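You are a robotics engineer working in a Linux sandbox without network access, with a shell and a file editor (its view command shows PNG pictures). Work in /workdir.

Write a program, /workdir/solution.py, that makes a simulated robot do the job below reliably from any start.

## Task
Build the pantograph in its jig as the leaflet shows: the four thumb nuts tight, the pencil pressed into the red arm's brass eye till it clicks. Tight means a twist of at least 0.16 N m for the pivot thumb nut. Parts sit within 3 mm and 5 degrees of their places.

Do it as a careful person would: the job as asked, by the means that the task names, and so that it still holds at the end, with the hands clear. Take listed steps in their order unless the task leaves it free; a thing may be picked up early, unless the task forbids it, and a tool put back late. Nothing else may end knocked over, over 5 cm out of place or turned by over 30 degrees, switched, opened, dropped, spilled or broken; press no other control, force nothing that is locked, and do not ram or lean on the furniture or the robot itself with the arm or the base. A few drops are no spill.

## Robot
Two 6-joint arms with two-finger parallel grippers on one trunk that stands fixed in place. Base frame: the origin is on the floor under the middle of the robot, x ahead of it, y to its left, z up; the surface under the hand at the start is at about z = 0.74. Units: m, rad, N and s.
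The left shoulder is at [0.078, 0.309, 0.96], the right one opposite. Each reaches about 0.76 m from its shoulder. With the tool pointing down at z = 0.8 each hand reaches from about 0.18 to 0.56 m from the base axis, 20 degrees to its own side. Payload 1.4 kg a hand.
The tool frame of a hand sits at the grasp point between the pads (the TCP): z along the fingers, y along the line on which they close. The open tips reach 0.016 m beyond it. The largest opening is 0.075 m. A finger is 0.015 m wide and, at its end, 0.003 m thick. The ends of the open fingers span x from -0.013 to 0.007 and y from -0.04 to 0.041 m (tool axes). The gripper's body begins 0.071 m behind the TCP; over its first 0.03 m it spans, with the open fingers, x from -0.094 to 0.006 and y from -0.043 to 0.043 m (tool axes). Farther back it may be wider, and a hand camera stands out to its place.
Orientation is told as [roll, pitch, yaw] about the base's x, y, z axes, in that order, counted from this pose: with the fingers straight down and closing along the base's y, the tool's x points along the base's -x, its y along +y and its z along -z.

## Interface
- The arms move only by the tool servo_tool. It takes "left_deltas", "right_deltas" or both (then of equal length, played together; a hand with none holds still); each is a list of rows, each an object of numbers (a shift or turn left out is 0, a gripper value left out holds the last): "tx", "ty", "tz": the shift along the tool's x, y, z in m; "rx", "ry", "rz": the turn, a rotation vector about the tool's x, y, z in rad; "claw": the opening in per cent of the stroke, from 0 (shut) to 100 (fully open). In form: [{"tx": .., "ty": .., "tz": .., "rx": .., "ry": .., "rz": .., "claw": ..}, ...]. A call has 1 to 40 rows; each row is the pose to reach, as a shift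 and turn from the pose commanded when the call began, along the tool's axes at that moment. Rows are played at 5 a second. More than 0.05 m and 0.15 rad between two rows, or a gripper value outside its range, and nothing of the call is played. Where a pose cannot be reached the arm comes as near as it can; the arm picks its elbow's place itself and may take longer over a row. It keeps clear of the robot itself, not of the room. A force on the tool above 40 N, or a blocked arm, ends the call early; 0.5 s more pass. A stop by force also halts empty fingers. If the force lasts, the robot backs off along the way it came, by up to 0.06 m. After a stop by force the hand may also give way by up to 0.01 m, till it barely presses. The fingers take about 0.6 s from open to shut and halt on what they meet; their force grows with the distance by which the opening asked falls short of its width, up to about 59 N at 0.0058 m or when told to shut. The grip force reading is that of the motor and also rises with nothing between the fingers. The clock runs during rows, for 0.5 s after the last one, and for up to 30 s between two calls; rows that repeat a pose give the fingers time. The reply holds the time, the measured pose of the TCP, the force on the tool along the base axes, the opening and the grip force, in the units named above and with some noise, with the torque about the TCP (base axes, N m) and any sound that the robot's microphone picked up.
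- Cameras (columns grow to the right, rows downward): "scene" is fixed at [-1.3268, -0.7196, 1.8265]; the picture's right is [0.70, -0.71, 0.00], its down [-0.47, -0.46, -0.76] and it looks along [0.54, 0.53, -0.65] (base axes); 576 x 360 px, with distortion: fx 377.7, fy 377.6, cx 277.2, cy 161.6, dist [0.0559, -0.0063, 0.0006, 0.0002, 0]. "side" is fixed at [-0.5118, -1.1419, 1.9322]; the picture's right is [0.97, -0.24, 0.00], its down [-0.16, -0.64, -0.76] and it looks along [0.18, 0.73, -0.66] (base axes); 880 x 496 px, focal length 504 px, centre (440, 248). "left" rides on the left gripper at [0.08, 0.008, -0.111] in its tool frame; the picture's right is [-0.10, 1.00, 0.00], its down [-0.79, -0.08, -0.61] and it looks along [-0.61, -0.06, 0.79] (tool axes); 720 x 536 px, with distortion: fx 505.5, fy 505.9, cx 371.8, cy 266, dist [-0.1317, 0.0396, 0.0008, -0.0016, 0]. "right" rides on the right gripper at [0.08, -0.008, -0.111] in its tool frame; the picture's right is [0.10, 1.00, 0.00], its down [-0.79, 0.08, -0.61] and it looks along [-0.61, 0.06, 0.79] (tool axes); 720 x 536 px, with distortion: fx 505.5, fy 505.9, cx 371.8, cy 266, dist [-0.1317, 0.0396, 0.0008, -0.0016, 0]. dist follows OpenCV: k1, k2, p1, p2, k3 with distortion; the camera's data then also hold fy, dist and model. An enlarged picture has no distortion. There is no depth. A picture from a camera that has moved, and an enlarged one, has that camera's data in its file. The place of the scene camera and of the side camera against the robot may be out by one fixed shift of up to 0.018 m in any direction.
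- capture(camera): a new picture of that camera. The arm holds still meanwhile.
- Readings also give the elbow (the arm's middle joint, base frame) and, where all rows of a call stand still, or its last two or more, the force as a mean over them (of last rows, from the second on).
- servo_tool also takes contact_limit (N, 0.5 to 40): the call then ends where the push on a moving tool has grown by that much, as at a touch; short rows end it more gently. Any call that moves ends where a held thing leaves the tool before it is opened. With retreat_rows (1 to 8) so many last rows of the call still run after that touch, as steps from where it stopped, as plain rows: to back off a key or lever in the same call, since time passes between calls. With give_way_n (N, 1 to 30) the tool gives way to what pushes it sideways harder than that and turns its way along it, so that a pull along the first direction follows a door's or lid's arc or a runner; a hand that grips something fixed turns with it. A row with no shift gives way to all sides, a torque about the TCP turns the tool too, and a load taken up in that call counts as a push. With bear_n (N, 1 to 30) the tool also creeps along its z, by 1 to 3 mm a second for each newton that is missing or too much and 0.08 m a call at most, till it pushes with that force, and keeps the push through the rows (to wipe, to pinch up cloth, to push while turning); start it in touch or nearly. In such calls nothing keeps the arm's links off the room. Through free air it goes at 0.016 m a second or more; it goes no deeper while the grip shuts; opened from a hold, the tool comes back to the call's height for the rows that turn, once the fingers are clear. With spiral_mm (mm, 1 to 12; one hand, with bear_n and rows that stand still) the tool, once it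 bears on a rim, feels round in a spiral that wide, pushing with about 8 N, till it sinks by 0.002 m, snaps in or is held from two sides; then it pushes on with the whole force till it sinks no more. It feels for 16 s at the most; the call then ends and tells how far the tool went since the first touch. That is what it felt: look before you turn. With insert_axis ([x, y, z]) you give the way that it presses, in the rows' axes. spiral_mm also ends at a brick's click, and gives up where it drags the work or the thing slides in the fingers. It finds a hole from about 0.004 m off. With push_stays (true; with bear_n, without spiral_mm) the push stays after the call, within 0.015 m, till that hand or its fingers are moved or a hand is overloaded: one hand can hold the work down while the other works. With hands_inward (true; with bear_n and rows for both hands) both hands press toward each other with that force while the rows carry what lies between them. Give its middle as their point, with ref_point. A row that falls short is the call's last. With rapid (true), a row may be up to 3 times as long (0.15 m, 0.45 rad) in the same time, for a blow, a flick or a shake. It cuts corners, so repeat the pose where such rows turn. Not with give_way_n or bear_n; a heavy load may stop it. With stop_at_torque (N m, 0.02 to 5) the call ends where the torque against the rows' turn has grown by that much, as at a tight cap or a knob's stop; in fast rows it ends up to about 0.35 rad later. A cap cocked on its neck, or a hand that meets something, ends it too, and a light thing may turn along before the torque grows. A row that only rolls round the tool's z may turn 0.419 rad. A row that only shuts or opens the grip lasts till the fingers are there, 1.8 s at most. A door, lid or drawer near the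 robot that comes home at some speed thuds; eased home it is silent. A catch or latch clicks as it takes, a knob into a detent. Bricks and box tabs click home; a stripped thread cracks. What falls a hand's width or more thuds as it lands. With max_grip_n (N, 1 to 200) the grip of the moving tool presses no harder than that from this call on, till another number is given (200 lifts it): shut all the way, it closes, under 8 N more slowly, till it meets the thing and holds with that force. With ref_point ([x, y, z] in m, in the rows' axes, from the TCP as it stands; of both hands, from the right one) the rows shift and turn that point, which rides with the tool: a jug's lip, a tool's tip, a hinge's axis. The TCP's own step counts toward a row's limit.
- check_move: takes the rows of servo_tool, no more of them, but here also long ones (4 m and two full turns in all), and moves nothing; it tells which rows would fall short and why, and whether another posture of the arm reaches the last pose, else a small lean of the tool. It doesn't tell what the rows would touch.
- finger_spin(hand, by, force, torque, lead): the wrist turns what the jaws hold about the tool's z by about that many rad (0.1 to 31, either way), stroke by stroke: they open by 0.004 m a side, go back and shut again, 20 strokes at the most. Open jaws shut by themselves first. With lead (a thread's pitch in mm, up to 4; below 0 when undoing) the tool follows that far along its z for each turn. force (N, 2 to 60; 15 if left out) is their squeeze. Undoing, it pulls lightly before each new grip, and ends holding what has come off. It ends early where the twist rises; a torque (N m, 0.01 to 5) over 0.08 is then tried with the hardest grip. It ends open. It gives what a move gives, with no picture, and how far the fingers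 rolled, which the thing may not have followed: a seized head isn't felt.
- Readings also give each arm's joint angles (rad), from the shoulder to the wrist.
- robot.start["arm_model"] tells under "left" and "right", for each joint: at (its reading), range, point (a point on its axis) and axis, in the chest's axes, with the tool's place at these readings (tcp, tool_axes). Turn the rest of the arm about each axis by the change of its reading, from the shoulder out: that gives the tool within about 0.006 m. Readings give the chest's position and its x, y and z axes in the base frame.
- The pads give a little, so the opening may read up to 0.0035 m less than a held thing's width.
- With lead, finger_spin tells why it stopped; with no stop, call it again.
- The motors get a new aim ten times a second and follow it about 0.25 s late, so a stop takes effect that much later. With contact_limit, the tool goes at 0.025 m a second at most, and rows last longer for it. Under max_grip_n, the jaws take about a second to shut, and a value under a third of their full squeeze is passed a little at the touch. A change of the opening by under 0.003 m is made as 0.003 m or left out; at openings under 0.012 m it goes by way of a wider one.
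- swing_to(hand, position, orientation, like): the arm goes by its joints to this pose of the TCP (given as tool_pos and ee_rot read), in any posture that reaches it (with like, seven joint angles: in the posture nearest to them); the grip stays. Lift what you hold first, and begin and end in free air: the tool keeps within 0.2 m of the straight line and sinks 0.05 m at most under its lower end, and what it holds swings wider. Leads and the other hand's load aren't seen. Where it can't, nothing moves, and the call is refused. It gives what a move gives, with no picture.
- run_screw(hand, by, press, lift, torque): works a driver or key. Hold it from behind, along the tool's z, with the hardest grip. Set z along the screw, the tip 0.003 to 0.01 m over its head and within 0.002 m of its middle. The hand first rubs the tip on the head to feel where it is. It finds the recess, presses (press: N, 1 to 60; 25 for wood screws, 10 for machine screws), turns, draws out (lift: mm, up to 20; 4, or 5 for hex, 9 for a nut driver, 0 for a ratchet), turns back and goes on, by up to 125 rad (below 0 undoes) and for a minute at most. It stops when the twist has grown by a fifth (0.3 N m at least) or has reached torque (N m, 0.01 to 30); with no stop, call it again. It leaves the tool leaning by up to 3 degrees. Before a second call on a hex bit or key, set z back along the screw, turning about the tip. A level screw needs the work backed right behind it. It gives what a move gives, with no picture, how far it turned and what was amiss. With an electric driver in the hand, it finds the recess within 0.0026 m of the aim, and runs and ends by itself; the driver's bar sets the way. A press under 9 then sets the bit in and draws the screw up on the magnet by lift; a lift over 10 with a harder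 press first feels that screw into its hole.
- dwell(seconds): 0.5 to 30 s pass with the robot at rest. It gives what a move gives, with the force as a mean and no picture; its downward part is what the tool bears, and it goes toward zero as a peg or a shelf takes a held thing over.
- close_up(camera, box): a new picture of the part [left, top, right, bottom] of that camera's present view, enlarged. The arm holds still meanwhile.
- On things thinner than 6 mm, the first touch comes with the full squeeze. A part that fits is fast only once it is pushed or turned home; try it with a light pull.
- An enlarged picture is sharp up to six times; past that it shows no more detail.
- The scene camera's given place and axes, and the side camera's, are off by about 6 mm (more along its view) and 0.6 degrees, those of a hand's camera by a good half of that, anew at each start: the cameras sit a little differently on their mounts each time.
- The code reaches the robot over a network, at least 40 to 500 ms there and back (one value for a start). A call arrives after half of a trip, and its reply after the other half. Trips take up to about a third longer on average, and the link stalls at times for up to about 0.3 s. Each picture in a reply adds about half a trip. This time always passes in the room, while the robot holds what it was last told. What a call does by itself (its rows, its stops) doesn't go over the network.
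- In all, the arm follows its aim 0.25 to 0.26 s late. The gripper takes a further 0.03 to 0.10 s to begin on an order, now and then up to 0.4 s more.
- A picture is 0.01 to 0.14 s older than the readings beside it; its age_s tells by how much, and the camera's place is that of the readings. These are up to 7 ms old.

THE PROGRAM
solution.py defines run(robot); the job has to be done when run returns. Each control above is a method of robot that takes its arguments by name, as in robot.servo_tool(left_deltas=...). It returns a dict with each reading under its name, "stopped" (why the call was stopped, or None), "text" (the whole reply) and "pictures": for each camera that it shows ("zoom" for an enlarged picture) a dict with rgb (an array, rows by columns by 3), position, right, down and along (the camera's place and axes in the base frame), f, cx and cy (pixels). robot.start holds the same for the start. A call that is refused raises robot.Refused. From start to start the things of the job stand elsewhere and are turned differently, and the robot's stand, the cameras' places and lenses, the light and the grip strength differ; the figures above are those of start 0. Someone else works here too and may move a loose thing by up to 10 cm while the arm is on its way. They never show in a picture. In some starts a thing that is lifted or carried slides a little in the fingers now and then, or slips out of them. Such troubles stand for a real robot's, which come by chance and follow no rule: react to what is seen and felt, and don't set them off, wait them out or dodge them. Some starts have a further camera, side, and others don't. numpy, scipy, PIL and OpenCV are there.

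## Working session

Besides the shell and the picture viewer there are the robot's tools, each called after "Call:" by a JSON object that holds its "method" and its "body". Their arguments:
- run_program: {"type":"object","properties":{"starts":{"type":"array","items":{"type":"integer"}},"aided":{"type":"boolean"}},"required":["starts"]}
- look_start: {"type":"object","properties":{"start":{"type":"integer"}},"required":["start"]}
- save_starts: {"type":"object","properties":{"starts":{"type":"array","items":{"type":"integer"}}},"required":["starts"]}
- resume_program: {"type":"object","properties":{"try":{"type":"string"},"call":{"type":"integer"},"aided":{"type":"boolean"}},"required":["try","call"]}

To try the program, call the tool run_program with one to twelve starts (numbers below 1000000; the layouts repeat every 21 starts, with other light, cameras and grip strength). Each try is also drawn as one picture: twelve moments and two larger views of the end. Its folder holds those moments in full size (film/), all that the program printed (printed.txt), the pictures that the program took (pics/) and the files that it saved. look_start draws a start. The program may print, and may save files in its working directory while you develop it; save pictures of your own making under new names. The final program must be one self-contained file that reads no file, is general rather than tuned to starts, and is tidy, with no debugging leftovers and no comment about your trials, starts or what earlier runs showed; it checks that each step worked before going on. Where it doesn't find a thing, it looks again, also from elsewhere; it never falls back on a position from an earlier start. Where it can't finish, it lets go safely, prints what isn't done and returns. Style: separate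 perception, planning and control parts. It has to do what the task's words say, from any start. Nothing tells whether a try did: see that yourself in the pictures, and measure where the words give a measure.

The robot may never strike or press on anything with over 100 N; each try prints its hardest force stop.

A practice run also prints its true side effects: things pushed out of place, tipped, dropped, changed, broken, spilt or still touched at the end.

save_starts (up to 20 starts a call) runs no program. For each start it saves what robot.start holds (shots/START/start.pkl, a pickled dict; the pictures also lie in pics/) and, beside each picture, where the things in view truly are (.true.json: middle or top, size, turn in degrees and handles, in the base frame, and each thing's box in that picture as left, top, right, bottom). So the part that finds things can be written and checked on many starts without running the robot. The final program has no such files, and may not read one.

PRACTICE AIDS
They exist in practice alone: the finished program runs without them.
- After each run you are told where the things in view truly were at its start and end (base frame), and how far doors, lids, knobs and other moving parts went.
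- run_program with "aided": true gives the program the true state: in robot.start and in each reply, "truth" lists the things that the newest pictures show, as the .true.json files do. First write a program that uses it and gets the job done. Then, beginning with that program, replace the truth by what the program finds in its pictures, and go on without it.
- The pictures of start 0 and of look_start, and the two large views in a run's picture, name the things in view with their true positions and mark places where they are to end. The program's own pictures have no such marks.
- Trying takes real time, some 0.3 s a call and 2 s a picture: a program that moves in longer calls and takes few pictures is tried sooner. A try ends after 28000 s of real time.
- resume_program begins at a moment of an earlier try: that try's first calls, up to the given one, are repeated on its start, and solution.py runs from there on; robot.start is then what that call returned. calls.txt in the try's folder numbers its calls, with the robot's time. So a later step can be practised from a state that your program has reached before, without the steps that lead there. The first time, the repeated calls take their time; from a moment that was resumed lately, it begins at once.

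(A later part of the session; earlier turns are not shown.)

```bash
cd /workdir; cat src/00* 2>/dev/null; cat src/10_geometry.py src/15_shapes.py src/20_things.py src/25_robot.py
```

```text
import copy
import functools
import itertools
from collections import namedtuple

import cv2
import numpy as np
from scipy.spatial import ConvexHull
from scipy.spatial.transform import Rotation

# ----------------------------------------------------------------------------
# Geometry. Poses are 4 x 4 matrices, twists are (shift, turn) in a pose's own axes.
# ----------------------------------------------------------------------------

X, Y, Z = np.eye(3)
DOWN = np.diag([-1.0, 1.0, -1.0])


def unit(v):
    v = np.asarray(v, float)
    return v / (np.linalg.norm(v, axis=-1, keepdims=True) + 1e-12)


def norm(v):
    return float(np.linalg.norm(v))


def wrap(angle, period=2 * np.pi):
    return (angle + period / 2) % period - period / 2


def rot(vector):
    return cv2.Rodrigues(np.asarray(vector, float))[0]


def rotvec(R):
    return Rotation.from_matrix(R).as_rotvec()


def rx(a):
    c, s = np.cos(a), np.sin(a)
    return np.array([[1, 0, 0], [0, c, -s], [0, s, c]])


def ry(a):
    c, s = np.cos(a), np.sin(a)
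    return np.array([[c, 0, s], [0, 1, 0], [-s, 0, c]])


def rz(a):
    c, s = np.cos(a), np.sin(a)
    return np.array([[c, -s, 0], [s, c, 0], [0, 0, 1]])


def pose(t=(0, 0, 0), R=None):
    T = np.eye(4)
    T[:3, 3] = t
    if R is not None:
        T[:3, :3] = R
    return T


def inv(T):
    return pose(-T[:3, :3].T @ T[:3, 3], T[:3, :3].T)


def apply(T, points):
    return np.asarray(points, float) @ T[:3, :3].T + T[:3, 3]


def shifted(T, shift):
    return pose(T[:3, 3] + shift, T[:3, :3])


def turned(T, vector, about):
    """T turned by a rotation vector about a point, both in the outer frame."""
    R = rot(vector)
    return pose(about + R @ (T[:3, 3] - about), R @ T[:3, :3])


def from_twist(twist):
    return pose(twist[:3], rot(twist[3:]))


def to_twist(T):
    return np.r_[T[:3, 3], rotvec(T[:3, :3])]


def adjoint(T):
    """Carries twists from T's own axes to the outer frame."""
    R = T[:3, :3]
    return np.block([[R, np.cross(T[:3, 3], R.T).T], [np.zeros((3, 3)), R]])


def spread(shift, turn):
    """Covariance of a twist from its standard deviations."""
    return np.diag(np.r_[np.ones(3) * shift, np.ones(3) * turn] ** 2)


def heading(v):
    return float(np.arctan2(v[1], v[0]))


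def level(angle):
    return np.array([np.cos(angle), np.sin(angle), 0.0])


def angle_between(a, b):
    return float(np.arccos(np.clip(unit(a) @ unit(b), -1, 1)))


def box_corners(low, high):
    return np.array(list(itertools.product(*zip(low, high))), float)


class Solid:
    """A convex body, as its corners and its faces: inside, normals @ point < offsets."""

    def __init__(self, corners):
        self.corners = np.array(corners, float)
        planes = np.unique(np.round(ConvexHull(self.corners).equations, 7), axis=0)
        self.normals, self.offsets = planes[:, :3], -planes[:, 3]
        self.middle = self.corners.mean(0)
        self.radius = np.linalg.norm(self.corners - self.middle, axis=1).max()

    def at(self, T):
        other = object.__new__(Solid)
        other.corners, other.middle, other.radius = apply(T, self.corners), apply(T, self.middle), self.radius
        other.normals = self.normals @ T[:3, :3].T
        other.offsets = self.offsets + other.normals @ T[:3, 3]
        return other

    def distance(self, points):
        """How far points lie outside at least; negative inside."""
        return (points @ self.normals.T - self.offsets).max(-1)

    def hides(self, points, eye, grow=0.0):
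        """Whether the body lies between each point and the eye."""
        room = self.offsets + grow - points @ self.normals.T
        rate = (eye - points) @ self.normals.T
        share = room / np.where(abs(rate) < 1e-12, 1e-12, rate)
        enter = np.where(rate <= -1e-12, share, 0).max(-1)
        leave = np.where(rate > -1e-12, share, 1).min(-1)
        return enter < leave
# ----------------------------------------------------------------------------
# Shapes, and the edges that they show to an eye
# ----------------------------------------------------------------------------

Edges = namedtuple("Edges", "point tangent inward colour")
ANY, DARK, LIGHT = (0, 0, 0), (-1, -1, -1), (1, 1, 1)


def join(parts):
    return Edges(*(np.concatenate(column) for column in zip(*parts)))


def some(edges, keep):
    return Edges(*(column[keep] for column in edges))


def moved(edges, T):
    R = T[:3, :3]
    return Edges(apply(T, edges.point), edges.tangent @ R.T, edges.inward @ R.T, edges.colour)


def line_edges(a, b, inward, count, colour=ANY, trim=0.1):
    """Samples of a straight edge. colour is how the inside differs from the outside, if known."""
    a, b = np.array(a, float), np.array(b, float)
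    along = np.linspace(trim, 1 - trim, count)[:, None]
    return Edges(a + (b - a) * along, *(np.tile(unit(v), (count, 1)) for v in (b - a, inward, colour)))


def outline_edges(corners, count, colour=ANY, trim=0.15):
    corners = np.array(corners, float)
    middle = corners.mean(0)
    return join([line_edges(a, b, middle - (a + b) / 2, count, colour, trim)
                 for a, b in zip(corners, np.roll(corners, -1, 0))])


def ring_edges(centre, radius, count, colour=ANY):
    a = (np.arange(count) + 0.5) / count * 2 * np.pi
    out = np.c_[np.cos(a), np.sin(a), 0 * a]
    return Edges(centre + radius * out, np.cross(Z, out), -out, np.tile(unit(colour), (count, 1)))


def square(centre, side):
    return centre + side / 2 * np.array([[-1, -1, 0], [1, -1, 0], [1, 1, 0], [-1, 1, 0]])


class Block:
    """A box about the z axis, with rounded edges."""

    def __init__(self, stuff, length, width, bottom, top, colour=ANY, rounding=0.0, creases=False):
        self.stuff = stuff
        self.centre = Z * (bottom + top) / 2
        self.half = np.array([length, width, top - bottom]) / 2
        self.colour, self.rounding, self.creases = colour, rounding, creases
        self.solid = Solid(box_corners(self.centre - self.half, self.centre + self.half))

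    def edges(self, eye):
        core, parts = self.half - self.rounding, []
        for k, a, b in itertools.product(range(3), (-1, 1), (-1, 1)):
            i, j = (k + 1) % 3, (k + 2) % 3
            axis, first, second = np.eye(3)[k], a * np.eye(3)[i], b * np.eye(3)[j]
            middle = self.centre + (first + second) * core
            facing = [(eye - middle) @ side > self.rounding for side in (first, second)]
            if facing[0] != facing[1]:
                out, colour = unit(np.cross(axis, eye - middle)), self.colour
                out *= np.sign(out @ (first + second))
            elif facing[0] and self.creases:
                out, colour = unit(first + second), ANY
            else:
                continue
            middle = middle + out * self.rounding
            inward = -out if facing[0] != facing[1] else first - second
            count = int(np.clip(core[k] / 0.001, 3, 30))
            parts.append(line_edges(middle - axis * core[k], middle + axis * core[k], inward, count, colour,
                                    min(0.25, 0.0008 / core[k])))
        return join(parts)


class Round:
    """A cylinder or cone about the z axis. ends tells which of its two rims show as edges."""

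    def __init__(self, stuff, bottom, top, lower, upper=None, colour=ANY, ends=(True, True)):
        self.stuff = stuff
        self.rims = ((bottom, lower), (top, lower if upper is None else upper))
        self.colour, self.ends = colour, ends
        self.solid = Solid(np.vstack([ring_edges(Z * z, max(r, 1e-4), 12).point for z, r in self.rims]))

    def edges(self, eye):
        (bottom, lower), (top, upper) = self.rims
        slope = (upper - lower) / (top - bottom)
        limit = (lower + slope * (eye[2] - bottom)) / max(norm(eye[:2]), 1e-6)
        parts = [line_edges(X, Y, Z, 0)]
        if abs(limit) < 1:
            for side in (-1, 1):
                out = level(heading(eye) + side * np.arccos(limit))
                parts.append(line_edges(Z * bottom + out * lower, Z * top + out * upper, -out,
                                        int(np.clip((top - bottom) / 0.0018, 1, 20)), self.colour, 0.15))
        for (z, radius), sign, shown in zip(self.rims, (-1, 1), self.ends):
            if shown:
                ring = ring_edges(Z * z, radius, int(np.clip(radius / 0.0004, 8, 36)), self.colour)
                wall = -ring.inward @ level(heading(eye)) > limit
                if (eye[2] - z) * sign > 0:
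                    parts.append(some(ring, ~wall))
                else:
                    parts.append(some(ring._replace(inward=ring.inward * 0.1 - sign * Z), wall))
        return join(parts)


class Mark:
    """A round hole or spot in a top face."""
    solid = None

    def __init__(self, centre, radius, colour=DARK):
        self.centre = np.array(centre, float)
        self.ring = ring_edges(self.centre, radius, 14, colour)

    def edges(self, eye):
        return some(self.ring, np.full(14, unit(eye - self.centre)[2] > 0.2))


def skin(solid, spacing):
    """Points all over a body's surface."""
    points = []
    for triangle in solid.corners[ConvexHull(solid.corners).simplices]:
        count = int(np.linalg.norm(triangle - np.roll(triangle, 1, 0), axis=1).max() / spacing * 1.5) + 1
        points += [np.array([i, j, count - i - j]) @ triangle / count for i in range(count + 1) for j in range(count + 1 - i)]
    points = np.vstack([solid.corners, points])
    first = np.unique(np.round(points / spacing), axis=0, return_index=True)[1]
    return points[np.union1d(first, np.arange(len(solid.corners)))]


class Shape:
    def __init__(self, *pieces):
        self.pieces = pieces
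        self.solids = [piece.solid for piece in pieces if piece.solid]
        self.corners = np.vstack([solid.corners for solid in self.solids])
        self.skin = np.vstack([skin(solid, 0.006) for solid in self.solids])
        self.middle = (self.corners.min(0) + self.corners.max(0)) / 2

    def edges(self, eye):
        parts = []
        for piece in self.pieces:
            edges = piece.edges(eye)
            for solid in self.solids:
                if solid is not piece.solid:
                    edges = some(edges, ~solid.hides(edges.point, eye, -0.0002))
            parts.append(edges)
        return join(parts)

    def at(self, T):
        return [solid.at(T) for solid in self.solids]
# ----------------------------------------------------------------------------
# The things of the job. The jig's frame lies on its top, in the tracer post's socket.
# A part's frame lies in the middle of its underside.
# ----------------------------------------------------------------------------

TABLE = 0.74
JIG_THICKNESS = 0.018
PITCH = 0.14
RISE = PITCH * np.sin(np.radians(50))
SEAT = {"tracer": np.array([0, 0, 0.0]), "left": np.array([RISE, 0.09, 0]),
        "right": np.array([RISE, -0.09, 0]), "far": np.array([2 * RISE, 0, 0]),
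        "anchor": np.array([0, 0.18, 0]), "pencil": np.array([0, -0.18, 0])}
POST_SEATS = ("far", "left", "right", "tracer")
BOARD = np.array([[RISE - 0.135, -0.215, 0], [RISE + 0.135, -0.215, 0],
                  [RISE + 0.135, 0.215, 0], [RISE - 0.135, 0.215, 0]])
SCREWS = np.array([[-0.01475, 0.09, 0], [-0.01475, -0.09, 0], [RISE + 0.12, 0.2, 0], [RISE + 0.12, -0.2, 0]])
PROP = pose((0.040, -0.146, 0), rz(np.radians(40)))
WORK_AREA = np.array([[-0.12, -0.56], [0.48, 0.54]])
CLUTTER_HEIGHT = 0.22

SHOULDER = 0.030
STUD_TOP = 0.054
ARM_THICKNESS = 0.006
NUT_HEIGHT = 0.014
REST_TOP = TABLE + 0.016


def stud(top, chamfer, tip):
    return (Round("steel", SHOULDER, top - chamfer, 0.0029, ends=(False, False)),
            Round("steel", top - chamfer, top, 0.0029, tip, ends=(False, True)))


def bar(stuff, holes):
    return Shape(Block(stuff, PITCH * (holes - 1) + 0.024, 0.018, 0, ARM_THICKNESS),
                 *(Mark((PITCH * (k - (holes - 1) / 2), 0, ARM_THICKNESS), 0.0033, ANY) for k in range(holes)))


PENCIL = (Round("gold", 0.041, 0.053, 0.008, ends=(True, False)), Round("gold", 0, 0.041, 0.004, ends=(False, False)),
          Round("gold", 0.053, 0.057, 0.008, 0.004, ends=(False, False)),
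          Round("gold", 0.057, 0.081, 0.004, ends=(False, True)))
SHAPES = {
    "pivot post": Shape(Block("black", 0.018, 0.018, 0.008, SHOULDER, DARK, 0.0008),
                        Round("white", 0.003, 0.008, 0.0045, 0.005, ends=(False, False)),
                        Round("white", 0, 0.003, 0.002, 0.0045, ends=(False, False)), *stud(STUD_TOP, 0.0012, 0.0018)),
    "tracer post": Shape(Block("gold", 0.018, 0.018, 0.008, SHOULDER, ANY, 0.0008),
                         Round("steel", 0, 0.008, 0.0001, 0.0042, ends=(False, False)), *stud(STUD_TOP, 0.0012, 0.0018)),
    "anchor block": Shape(Block("teal", 0.032, 0.032, 0, SHOULDER, ANY, 0.0008, creases=True), *stud(0.046, 0.002, 0.0016)),
    "thumb nut": Shape(Round("white", 0.0005, NUT_HEIGHT - 0.0005, 0.0127, colour=LIGHT), Mark(Z * NUT_HEIGHT, 0.0033)),
    "anchor arm": bar("yellow", 3),
    "link arm": bar("blue", 2),
    "pencil arm": bar("red", 3),
    "pencil": Shape(*PENCIL),
    "pencil in stand": Shape(*PENCIL, Block("brown", 0.044, 0.044, -0.003, 0.041)),
    "pencil stand": Shape(Block("brown", 0.044, 0.044, -0.003, 0.041)),
    "post holder": Shape(Block("brown", 0.1, 0.13, 0, 0.018)),
    "board": Shape(Block("wood", 0.27, 0.43, -JIG_THICKNESS, 0)),
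    "rail": Shape(Block("brown", 0.016, 0.06, -0.008, 0)),
    "prop": Shape(Block("brown", 0.024, 0.03, 0, 0.018, DARK)),
}
BARS = ("anchor arm", "link arm", "pencil arm")
POSTS = ("pivot post", "tracer post")
# ----------------------------------------------------------------------------
# The robot: its gripper's shape and its arms' kinematics
# ----------------------------------------------------------------------------

STROKE = 0.075
FINGER_PIECES = [np.array(points) / 1000 for points in (
    [(7.3, 0, 12.8), (7.3, 2.2, 12.8), (-7, 0, 15), (-7, 3, 15), (7.5, 0, -16), (7.5, 7, -16),
     (-31, 0, -16), (-31, 6, -16)],
    [(7.5, 0, -16), (7.5, 7, -16), (-31, 0, -16), (-31, 6, -16), (8, 0, -71), (8, 24, -71), (8, 24, -55),
     (-66, 0, -50), (-66, 8, -50), (-94, 0, -66), (-94, 12, -66)])]
FINGER_SOLIDS = {side: [Solid(piece * (1, side, 1)) for piece in FINGER_PIECES] for side in (-1, 1)}
PALM = Solid(box_corners((-0.096, -0.048, -0.105), (0.010, 0.048, -0.068)))
RAIL = Solid(box_corners((-0.02, -0.075, -0.09), (0.011, 0.075, -0.066)))
WRIST = Solid(box_corners((-0.085, -0.04, -0.21), (-0.005, 0.04, -0.105)))
CAMERA_BODY = Solid(box_corners((-0.016, -0.028, -0.026), (0.016, 0.028, 0.003))).at(pose((0.08, 0, -0.111), ry(-0.657)))

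HARD_RANGE = np.array([[-2.58, 3.01], [-1.53, 2.05], [0.45, 3.05], [-1.53, 1.53], [0.04, 3.1], [-2.05, 2.05]])
JOINT_RANGE = HARD_RANGE + np.outer([0.03, 0.05, 0.15, 0.04, 0.04, 0.04], [1, -1])
LINKS = np.array([(0.02, 0, 0), (0, 0, 0.264), (-0.06, 0, 0.245), (0, 0, 0.074), (0, 0, 0), (0.044, 0, 0.1663)])
LINK_MASSES = ((1, 1.4, (0, 0, 0.13)), (2, 1.0, (-0.05, 0, 0.12)), (3, 0.45, (0, 0, 0.05)),
               (4, 0.4, (0, 0, 0)), (5, 0.8, (0, 0, 0.07)))


def fingers(opening):
    return [solid.at(pose(Y * side * opening / 2)) for side in (-1, 1) for solid in FINGER_SOLIDS[side]]


def finger_edges(opening):
    """The fingers' outer front edges and their ends, in the tool's frame."""
    parts = []
    for side in (-1, 1):
        tip, knee, bend, root = (np.array([(7.25, 1.57, 12.8), (7.3, 6.8, -16.4), (7.5, 7.2, -16.4), (7.55, 23.3, -54.9)])
                                 / 1000 + Y * opening / 2) * (1, side, 1)
        parts += [line_edges(tip, knee, -side * Y, 14, DARK, 0.08), line_edges(bend, root, -side * Y, 14, DARK, 0.12),
                  line_edges(tip, tip - side * Y * 0.002, -Z, 3, DARK, 0.3)]
    return join(parts)


def tool_turn(yaw, lean):
    """Fingers down, then leaning ahead by lean with the camera behind and low, then turned by yaw."""
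    return rz(yaw) @ ry(-lean) @ DOWN


class Chain:
    """An arm's six joints, as the motors' readings have them."""

    def __init__(self, side, shoulder):
        self.side, self.shoulder = side, np.array(shoulder, float)
        self.axes = np.array([Z * side, Y, Y, Y, X * side, Z * side])

    def frames(self, q):
        s, T, frames = self.side, pose(self.shoulder), []
        for R, link in zip((rz(s * q[0]), ry(q[1]), ry(q[2]), ry(q[3]), rx(s * (q[4] - np.pi / 2)), rz(s * q[5])), LINKS):
            frames.append(pose(T[:3, 3], T[:3, :3] @ R))
            T = pose(apply(frames[-1], link), frames[-1][:3, :3])
        return np.array(frames + [T])

    def tool(self, q):
        return self.frames(q)[6]

    def jacobian(self, q, point=(0, 0, 0)):
        """How a point of the tool shifts and turns with each joint, in the base's axes."""
        frames = self.frames(q)
        axes = np.einsum("jab,jb->ja", frames[:6, :3, :3], self.axes)
        return np.vstack([np.cross(axes, apply(frames[6], point) - frames[:6, :3, 3]).T, axes.T])

    def weight(self, q):
        """The torque of the arm's own weight on each joint."""
        frames = self.frames(q)
        axes = np.einsum("jab,jb->ja", frames[:6, :3, :3], self.axes)
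        torque = np.zeros(6)
        for link, mass, centre in LINK_MASSES:
            arm = apply(frames[link], centre) - frames[:6, :3, 3]
            torque += 9.81 * mass * (arm[:, 0] * axes[:, 1] - arm[:, 1] * axes[:, 0]) * (np.arange(6) <= link)
        return torque

    def joints(self, T):
        """Joint angles for tool poses. A pose out of reach gives a straight elbow."""
        R = T[..., :3, :3]
        wrist = T[..., :3, 3] - R @ LINKS[5] - self.shoulder
        azimuth = np.arctan2(wrist[..., 1], wrist[..., 0])
        c, s = np.cos(azimuth)[..., None], np.sin(azimuth)[..., None]
        out, across, up = c * R[..., 0, :] + s * R[..., 1, :], c * R[..., 1, :] - s * R[..., 0, :], R[..., 2, :]
        pitch = np.arctan2(out[..., 2], up[..., 2]) % (2 * np.pi)
        c, s = np.cos(pitch)[..., None], np.sin(pitch)[..., None]
        first, last = c * out - s * up, s * out + c * up
        roll, spin = np.arctan2(-across[..., 2], last[..., 2]), np.arctan2(-first[..., 1], first[..., 0])
        r = np.hypot(wrist[..., 0], wrist[..., 1]) - LINKS[0, 0] - LINKS[3, 2] * np.sin(pitch)
        z = wrist[..., 2] - LINKS[3, 2] * np.cos(pitch)
        upper, lower = LINKS[1, 2], norm(LINKS[2])
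        bend = np.arccos(np.clip((r * r + z * z - upper ** 2 - lower ** 2) / (2 * upper * lower), -1, 1))
        shoulder = np.arctan2(r, z) - np.arctan2(lower * np.sin(bend), upper + lower * np.cos(bend))
        elbow = bend + np.arctan2(-LINKS[2, 0], LINKS[2, 2])
        return np.stack([self.side * azimuth, shoulder, elbow, pitch - shoulder - elbow,
                         self.side * roll + np.pi / 2, self.side * spin], -1)


def joint_room(q):
    """How far the joints are from their nearest limit."""
    return np.minimum(q - JOINT_RANGE[:, 0], JOINT_RANGE[:, 1] - q).min(-1)
```

```bash
cd /workdir; cat src/30_vision.py src/35_jig.py src/45_calibration.py
```

```text
# ----------------------------------------------------------------------------
# Perception: pictures, and the fitting of edge models to them
# ----------------------------------------------------------------------------

Fit = namedtuple("Fit", "pose information support count")


def reported_pose(data):
    u, _, vt = np.linalg.svd(np.stack([data["right"], data["down"], data["along"]], 1))
    return pose(data["position"], u @ vt)


class Picture:
    """One picture, with its lens, its camera's pose and what hides parts of it."""

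    def __init__(self, data, camera):
        self.rgb, self.pose = np.asarray(data["rgb"]), camera
        self.height, self.width = self.rgb.shape[:2]
        self.f = np.array([data["f"], data.get("fy", data["f"])])
        self.centre = np.array([data["cx"], data["cy"]])
        self.dist = np.array(data.get("dist", np.zeros(5)), float)
        self.smooth = cv2.GaussianBlur(self.rgb.astype(np.float32), (0, 0), 0.8)
        self.hidden = np.zeros((self.height, self.width), np.uint8)
        self.blockers = []

    @property
    def eye(self):
        return self.pose[:3, 3]

    def project(self, points):
        p = (np.asarray(points, float) - self.eye) @ self.pose[:3, :3]
        xy = p[..., :2] / np.maximum(p[..., 2:], 1e-3)
        x, y = xy[..., 0], xy[..., 1]
        r2 = np.minimum(x * x + y * y, 1.5)
        k1, k2, p1, p2, k3 = self.dist
        gain = 1 + r2 * (k1 + r2 * (k2 + r2 * k3))
        near = r2 < 1.5
        bent = np.stack([x * gain + near * (2 * p1 * x * y + p2 * (r2 + 2 * x * x)),
                         y * gain + near * (2 * p2 * x * y + p1 * (r2 + 2 * y * y))], -1)
        return self.centre + self.f * bent

    def rays(self, pixels):
        K = np.array([[self.f[0], 0, self.centre[0]], [0, self.f[1], self.centre[1]], [0, 0, 1]])
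        xy = cv2.undistortPointsIter(np.array(pixels, float).reshape(-1, 1, 2), K, self.dist,
                                     None, None, (3, 30, 1e-8)).reshape(-1, 2)
        return unit(np.c_[xy, np.ones(len(xy))]) @ self.pose[:3, :3].T

    def on_level(self, pixels, z):
        rays = self.rays(pixels)
        return self.eye + rays * ((z - self.eye[2]) / np.minimum(rays[:, 2], -1e-3))[:, None]

    def scale(self, point):
        """Pixels per metre at a point."""
        return self.f[0] / max((point - self.eye) @ self.pose[:3, 2], 0.02)

    def shows(self, pixels, border=2):
        at = np.round(np.clip(pixels, -9, 9999)).astype(int)
        u, v = at[..., 0], at[..., 1]
        inside = (u >= border) & (v >= border) & (u < self.width - border) & (v < self.height - border)
        return inside & (self.hidden[np.clip(v, 0, self.height - 1), np.clip(u, 0, self.width - 1)] == 0)

    def sees(self, points):
        seen = self.shows(self.project(points))
        for solid in self.blockers:
            seen &= ~solid.hides(points, self.eye, -0.0003)
        return seen

    def sample(self, image, pixels):
        at = np.asarray(pixels, np.float32).reshape(len(pixels), -1, 2)
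        found = cv2.remap(image, at[..., 0], at[..., 1], cv2.INTER_LINEAR, borderMode=cv2.BORDER_REPLICATE)
        return found.reshape(np.shape(pixels)[:-1] + image.shape[2:])

    def colours(self, pixels):
        return self.sample(self.smooth, pixels)

    def paint(self, mask, points, grow=0):
        """Fills the convex outline of some points in a mask."""
        ahead = (points - self.eye) @ self.pose[:3, 2] > 0.005
        if ahead.sum() >= 3:
            outline = cv2.convexHull(np.clip(self.project(points[ahead]), -4000, 4000).astype(np.float32))
            outline = np.round(outline * 4).astype(np.int32)
            cv2.fillConvexPoly(mask, outline, 1, shift=2)
            if grow >= 1:
                cv2.polylines(mask, [outline], True, 1, int(2 * grow), shift=2)
        return mask

    def without(self, solids=(), grow=3, blockers=()):
        """A copy in which the outlines of some solids are hidden, and all that lies behind the blockers."""
        other = copy.copy(self)
        other.hidden, other.blockers = self.hidden.copy(), self.blockers + list(blockers)
        for solid in solids:
            other.paint(other.hidden, solid.corners, grow)
        return other


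def seek_edges(picture, edges, T, reach):
    """Looks across each model edge for the picture's edge, up to reach pixels away."""
    edges = some(edges, picture.sees(apply(T, edges.point)))
    placed = moved(edges, T)
    at = picture.project(placed.point)
    along = unit(picture.project(placed.point + placed.tangent * 1e-4) - at)
    normal = np.c_[-along[:, 1], along[:, 0]]
    inward = picture.project(placed.point + placed.inward * 1e-4) - at
    normal *= np.where((normal * inward).sum(1) < 0, -1, 1)[:, None]
    keep = picture.shows(at + 2 * normal) & picture.shows(at - 2 * normal)
    if not keep.any():
        return np.zeros((0, 3)), np.zeros((0, 2)), np.zeros((0, 2)), np.zeros(0)
    at, normal, along, colour = at[keep], normal[keep], along[keep], edges.colour[keep]
    steps = np.arange(-reach - 2, reach + 2.01, 0.5)
    track = at[:, None] + normal[:, None] * steps[:, None]
    values = sum(picture.colours(track + k * along[:, None]) for k in (-1, 0, 1)) / 3
    slope = np.gradient(values, 0.5, axis=1) / np.sqrt(values.mean(2, keepdims=True) + 10)
    strength = np.where(colour.any(1)[:, None], np.einsum("nsc,nc->ns", slope, colour), np.linalg.norm(slope, axis=2))
    strength *= picture.shows(track, 0)
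    peak = np.zeros(strength.shape, bool)
    peak[:, 2:-2] = (strength[:, 2:-2] >= strength[:, 1:-3]) & (strength[:, 2:-2] > strength[:, 3:-1])
    merit = np.sqrt(np.maximum(strength, 0)) * peak * np.exp(-0.6 * (steps / reach) ** 2)
    best, rows = merit.argmax(1), np.arange(len(at))
    top = strength[rows, best] * peak[rows, best]
    mass = np.maximum(strength - 0.6 * top[:, None], 0) * (abs(steps - steps[best, None]) <= 1.5)
    offset = (mass * steps).sum(1) / (mass.sum(1) + 1e-9)
    return edges.point[keep], at + normal * offset[:, None], normal, np.clip((top - 0.15) / 0.35, 0, 1)


def fit_edges(views, T, covariance, reaches, prior=None, noise=0.5):
    """Fits one pose to views: pairs of a picture and a model that maps the eye to its visible edges."""
    prior = T if prior is None else prior
    stiffness = np.linalg.inv(covariance)
    information, support, count = np.zeros((6, 6)), 0.0, 0
    for reach in reaches:
        found = [seek_edges(picture, model(apply(inv(T), picture.eye)), T, reach) for picture, model in views]
        count = sum(len(f[0]) for f in found)
        if count < 6:
            return Fit(prior, np.zeros((6, 6)), 0.0, count)
        for tolerance in (0.6, 0.35, 0.25):
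            rows, misses, weights = [], [], []
            for (picture, _), (points, pixels, normal, weight) in zip(views, found):
                at = picture.project(apply(T, points) + np.vstack([0 * X, T[:3, :3].T * 1e-5])[:, None])
                slope = ((at[1:] - at[0]) * normal).sum(2).T / 1e-5
                rows.append(np.c_[slope, np.cross(points, slope)])
                misses.append(((pixels - at[0]) * normal).sum(1))
                weights.append(weight)
            J, miss, weight = map(np.concatenate, (rows, misses, weights))
            limit = max(reach * tolerance, 0.5)
            trust = weight / (1 + (miss / limit) ** 2) ** 2 / max(noise, reach / 4) ** 2
            information = J.T @ (J * trust[:, None])
            step = np.linalg.solve(information + stiffness,
                                   J.T @ (trust * miss) - stiffness @ to_twist(inv(prior) @ T))
            T = T @ from_twist(step)
        support = float(np.mean((weight > 0.3) & (abs(miss - J @ step) < max(1.0, reach / 3))))
    return Fit(T, information, support, count)


def narrowing(first, last=2):
    """Search reaches from first down to last pixels."""
    first = float(np.clip(first, last, 40))
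    return [int(round(r)) for r in np.geomspace(first, last, 2 + int(np.log(first / last) / 0.45))]

WOOD = (1, 0.3, 0)


def jig_edges(taken=()):
    parts = [line_edges(a, b, BOARD.mean(0) - (a + b) / 2, int(norm(b - a) / 0.009), WOOD, 0.02)
             for a, b in zip(BOARD, np.roll(BOARD, -1, 0))]
    parts += [outline_edges(square(SEAT[s], 0.0184), 6, DARK) for s in POST_SEATS if s not in taken]
    parts += [ring_edges(screw, 0.005, 12, DARK) for screw in SCREWS]
    parts.append(ring_edges(SEAT["pencil"], 0.0058, 14, DARK))
    if "anchor" not in taken:
        parts.append(outline_edges(square(SEAT["anchor"], 0.0325), 8, DARK))
    return join(parts)


def dark_spots(picture):
    """Pixels of small dark spots that lie in light wood."""
    red = picture.smooth[..., 0]
    around = cv2.morphologyEx(red, cv2.MORPH_CLOSE, np.ones((45, 45), np.uint8))
    count, labels, stats, centres = cv2.connectedComponentsWithStats((red < 0.76 * around).astype(np.uint8))
    spots = []
    for (_, _, w, h, area), centre in zip(stats[1:], centres[1:]):
        place = picture.on_level(centre, TABLE + JIG_THICKNESS)[0]
        size = area / picture.scale(place) ** 2
        if not 1.5e-5 < size < 1.5e-3 or max(w, h) > 3.5 * min(w, h):
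            continue
        a = np.arange(16) * np.pi / 8
        ring = picture.colours(centre + (0.8 * np.array([w, h]) + 3) * np.c_[np.cos(a), np.sin(a)])
        wood = (ring[:, 0] > 1.15 * ring[:, 2]) & (ring[:, 1] > 0.68 * ring[:, 0]) & (ring[:, 0] > ring[:, 1])
        if wood.mean() > 0.55:
            spots.append(centre)
    return np.array(spots).reshape(-1, 2)


def detect_jig(picture):
    """Finds the jig without a guess: its pose as this picture's camera pose has it, or None."""
    spots = dark_spots(picture)
    if len(spots) < 3:
        return None
    marks = np.vstack([list(SEAT.values()), SCREWS])
    seen = picture.on_level(spots, TABLE + JIG_THICKNESS) @ [1, 1j, 0]
    known = marks @ [1, 1j, 0]
    guesses = {}
    for i, j in itertools.combinations(range(len(seen)), 2):
        for k, m in itertools.permutations(range(len(known)), 2):
            turn = (seen[j] - seen[i]) / (known[m] - known[k])
            if abs(abs(turn) - 1) > 0.22 or abs(np.angle(turn)) > 0.9:
                continue
            gaps = abs(seen[:, None] - (seen[i] + (known - known[k]) * turn))
            pairs = tuple((int(s), n) for n, s in enumerate(gaps.argmin(0)) if gaps[s, n] < 0.018)
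            if len(pairs) >= 3:
                origin = seen[i] - known[k] * turn
                guesses[pairs] = pose((origin.real, origin.imag, TABLE + JIG_THICKNESS), rz(np.angle(turn)))
    edges, best = jig_edges(), None
    for pairs in sorted(guesses, key=len, reverse=True)[:10]:
        T, (s, n) = guesses[pairs], np.array(pairs).T
        for _ in range(4):
            at = picture.project(apply(T, marks[n]))
            J = np.stack([(picture.project(apply(T @ from_twist(d * 1e-5), marks[n])) - at).ravel() / 1e-5
                          for d in np.eye(6)], 1)
            miss = spots[s] - at
            trust = np.repeat(1 / (9 + 0.2 * (miss ** 2).sum(1)), 2)
            stiffness = np.linalg.inv(spread(0.04, 0.06))
            T = T @ from_twist(np.linalg.solve(J.T @ (J * trust[:, None]) + stiffness, J.T @ (trust * miss.ravel())
                                               - stiffness @ to_twist(inv(guesses[pairs]) @ T)))
        fit = fit_edges([(picture, lambda eye: edges)], T, spread(0.03, 0.08), (12, 8, 5, 3, 2))
        if fit.support > 0.6 and fit.count > 60 and (best is None or fit.support > best.support):
            best = fit
        if best and best.support > 0.85:
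            break
    return best

# ----------------------------------------------------------------------------
# Perception: where a hand truly is. A Kalman filter learns from the pictures how each
# arm differs from its readings.
# ----------------------------------------------------------------------------

PLAY = np.array([3.7, 1, 1, 1, 2, 1.4]) / 1000
WORK_POINT = np.array([0.42, 0, 0.8])


class Calibration:
    """Joint offsets, flex under weight, gear play, base and camera poses, and a local remainder."""
    OFFSET, FLEX, SLACK, BASE, CAMERA, LOCAL = (slice(6 * k, 6 * k + 6) for k in range(6))
    LOCAL_SPREAD = spread(0.0015, 0.0025)

    def __init__(self, chain, mount):
        self.chain, self.mount = chain, mount
        self.x = np.zeros(36)
        self.x[self.FLEX] = np.array([0, 0.6, 0.3, 3, 3, 0]) / 1000
        self.x[self.SLACK] = np.array([3.7, 0.9, 0, 0, 2, 1.4]) / 1000
        self.P = np.diag(np.r_[15, 25, 25, 55, 40, 55, 0.1, 0.6, 1.5, 4, 4, 0.1, 0.8, 0.5, 0.5, 0.7, 0.7, 0.5,
                               40, 40, 8, 7, 7, 50, 3, 3, 3, 6, 6, 6, np.zeros(6)] ** 2) / 1e6
        self.P[self.LOCAL, self.LOCAL] = self.LOCAL_SPREAD
        self.last = self.last_fix = None

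    def base(self, x):
        return pose(WORK_POINT) @ from_twist(x[self.BASE]) @ pose(-WORK_POINT)

    def tool(self, q, slack, x=None, weight=None):
        x = self.x if x is None else x
        weight = self.chain.weight(q) if weight is None else weight
        T = self.base(x) @ self.chain.tool(q + x[self.OFFSET] + x[self.FLEX] * weight + x[self.SLACK] * slack)
        return pose(T[:3, 3] + x[self.LOCAL][:3], rot(x[self.LOCAL][3:]) @ T[:3, :3])

    def camera(self, q, slack, x=None, weight=None):
        x = self.x if x is None else x
        return self.tool(q, slack, x, weight) @ self.mount @ from_twist(x[self.CAMERA])

    def motors(self, T):
        """The readings at which the tool stands at T, with the gear play centred; T may hold many poses."""
        x, T = self.x, np.array(T)
        T[..., :3, 3] -= x[self.LOCAL][:3]
        T[..., :3, :3] = rot(-x[self.LOCAL][3:]) @ T[..., :3, :3]
        q = self.chain.joints(inv(self.base(x)) @ T) - x[self.OFFSET]
        if q.ndim > 1:
            return q - x[self.FLEX] * (0, 10, 5.5, 0.4, 0, 0)
        return q - x[self.FLEX] * self.chain.weight(q - x[self.FLEX] * self.chain.weight(q))

    def drift(self, q):
        """Forgets the local remainder by as much as the hand has moved."""
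        T = self.chain.tool(q)
        step = to_twist(inv(T if self.last is None else self.last) @ T)
        keep = np.exp(-0.01 - (norm(step[:3]) + 0.15 * norm(step[3:])) / 0.5)
        self.last = T
        scale = np.ones(36)
        scale[self.LOCAL] = keep
        self.x, self.P = self.x * scale, self.P * np.outer(scale, scale)
        self.P[self.LOCAL, self.LOCAL] += (1 - keep ** 2) * self.LOCAL_SPREAD

    def sensitivity(self, q, slack, body):
        """How a body's apparent pose, in its own axes, changes with each parameter."""
        weight = self.chain.weight(q)
        seen = inv(self.camera(q, slack, self.x, weight)) @ body
        columns = [inv(body) @ self.camera(q, slack, self.x + 1e-6 * d, weight) @ seen for d in np.eye(36)]
        return -1e6 * np.array([(T[0, 3], T[1, 3], T[2, 3], T[2, 1], T[0, 2], T[1, 0]) for T in columns]).T

    def doubt(self, H):
        return H @ self.P @ H.T

    def learn(self, H, covariance, miss, information):
        """Takes in a fit that was made with the prior covariance and ended miss away from the prior."""
        stiffness = np.linalg.inv(covariance)
        gain = self.P @ H.T @ stiffness
        self.x = self.x + gain @ miss
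        self.P = self.P - gain @ (covariance - np.linalg.inv(stiffness + information)) @ gain.T
        self.P = (self.P + self.P.T) / 2

    def observe(self, H, miss, noise):
        gain = self.P @ H.T @ np.linalg.inv(self.doubt(H) + noise)
        self.x, self.P = self.x + gain @ miss, self.P - gain @ H @ self.P
        self.P = (self.P + self.P.T) / 2
```

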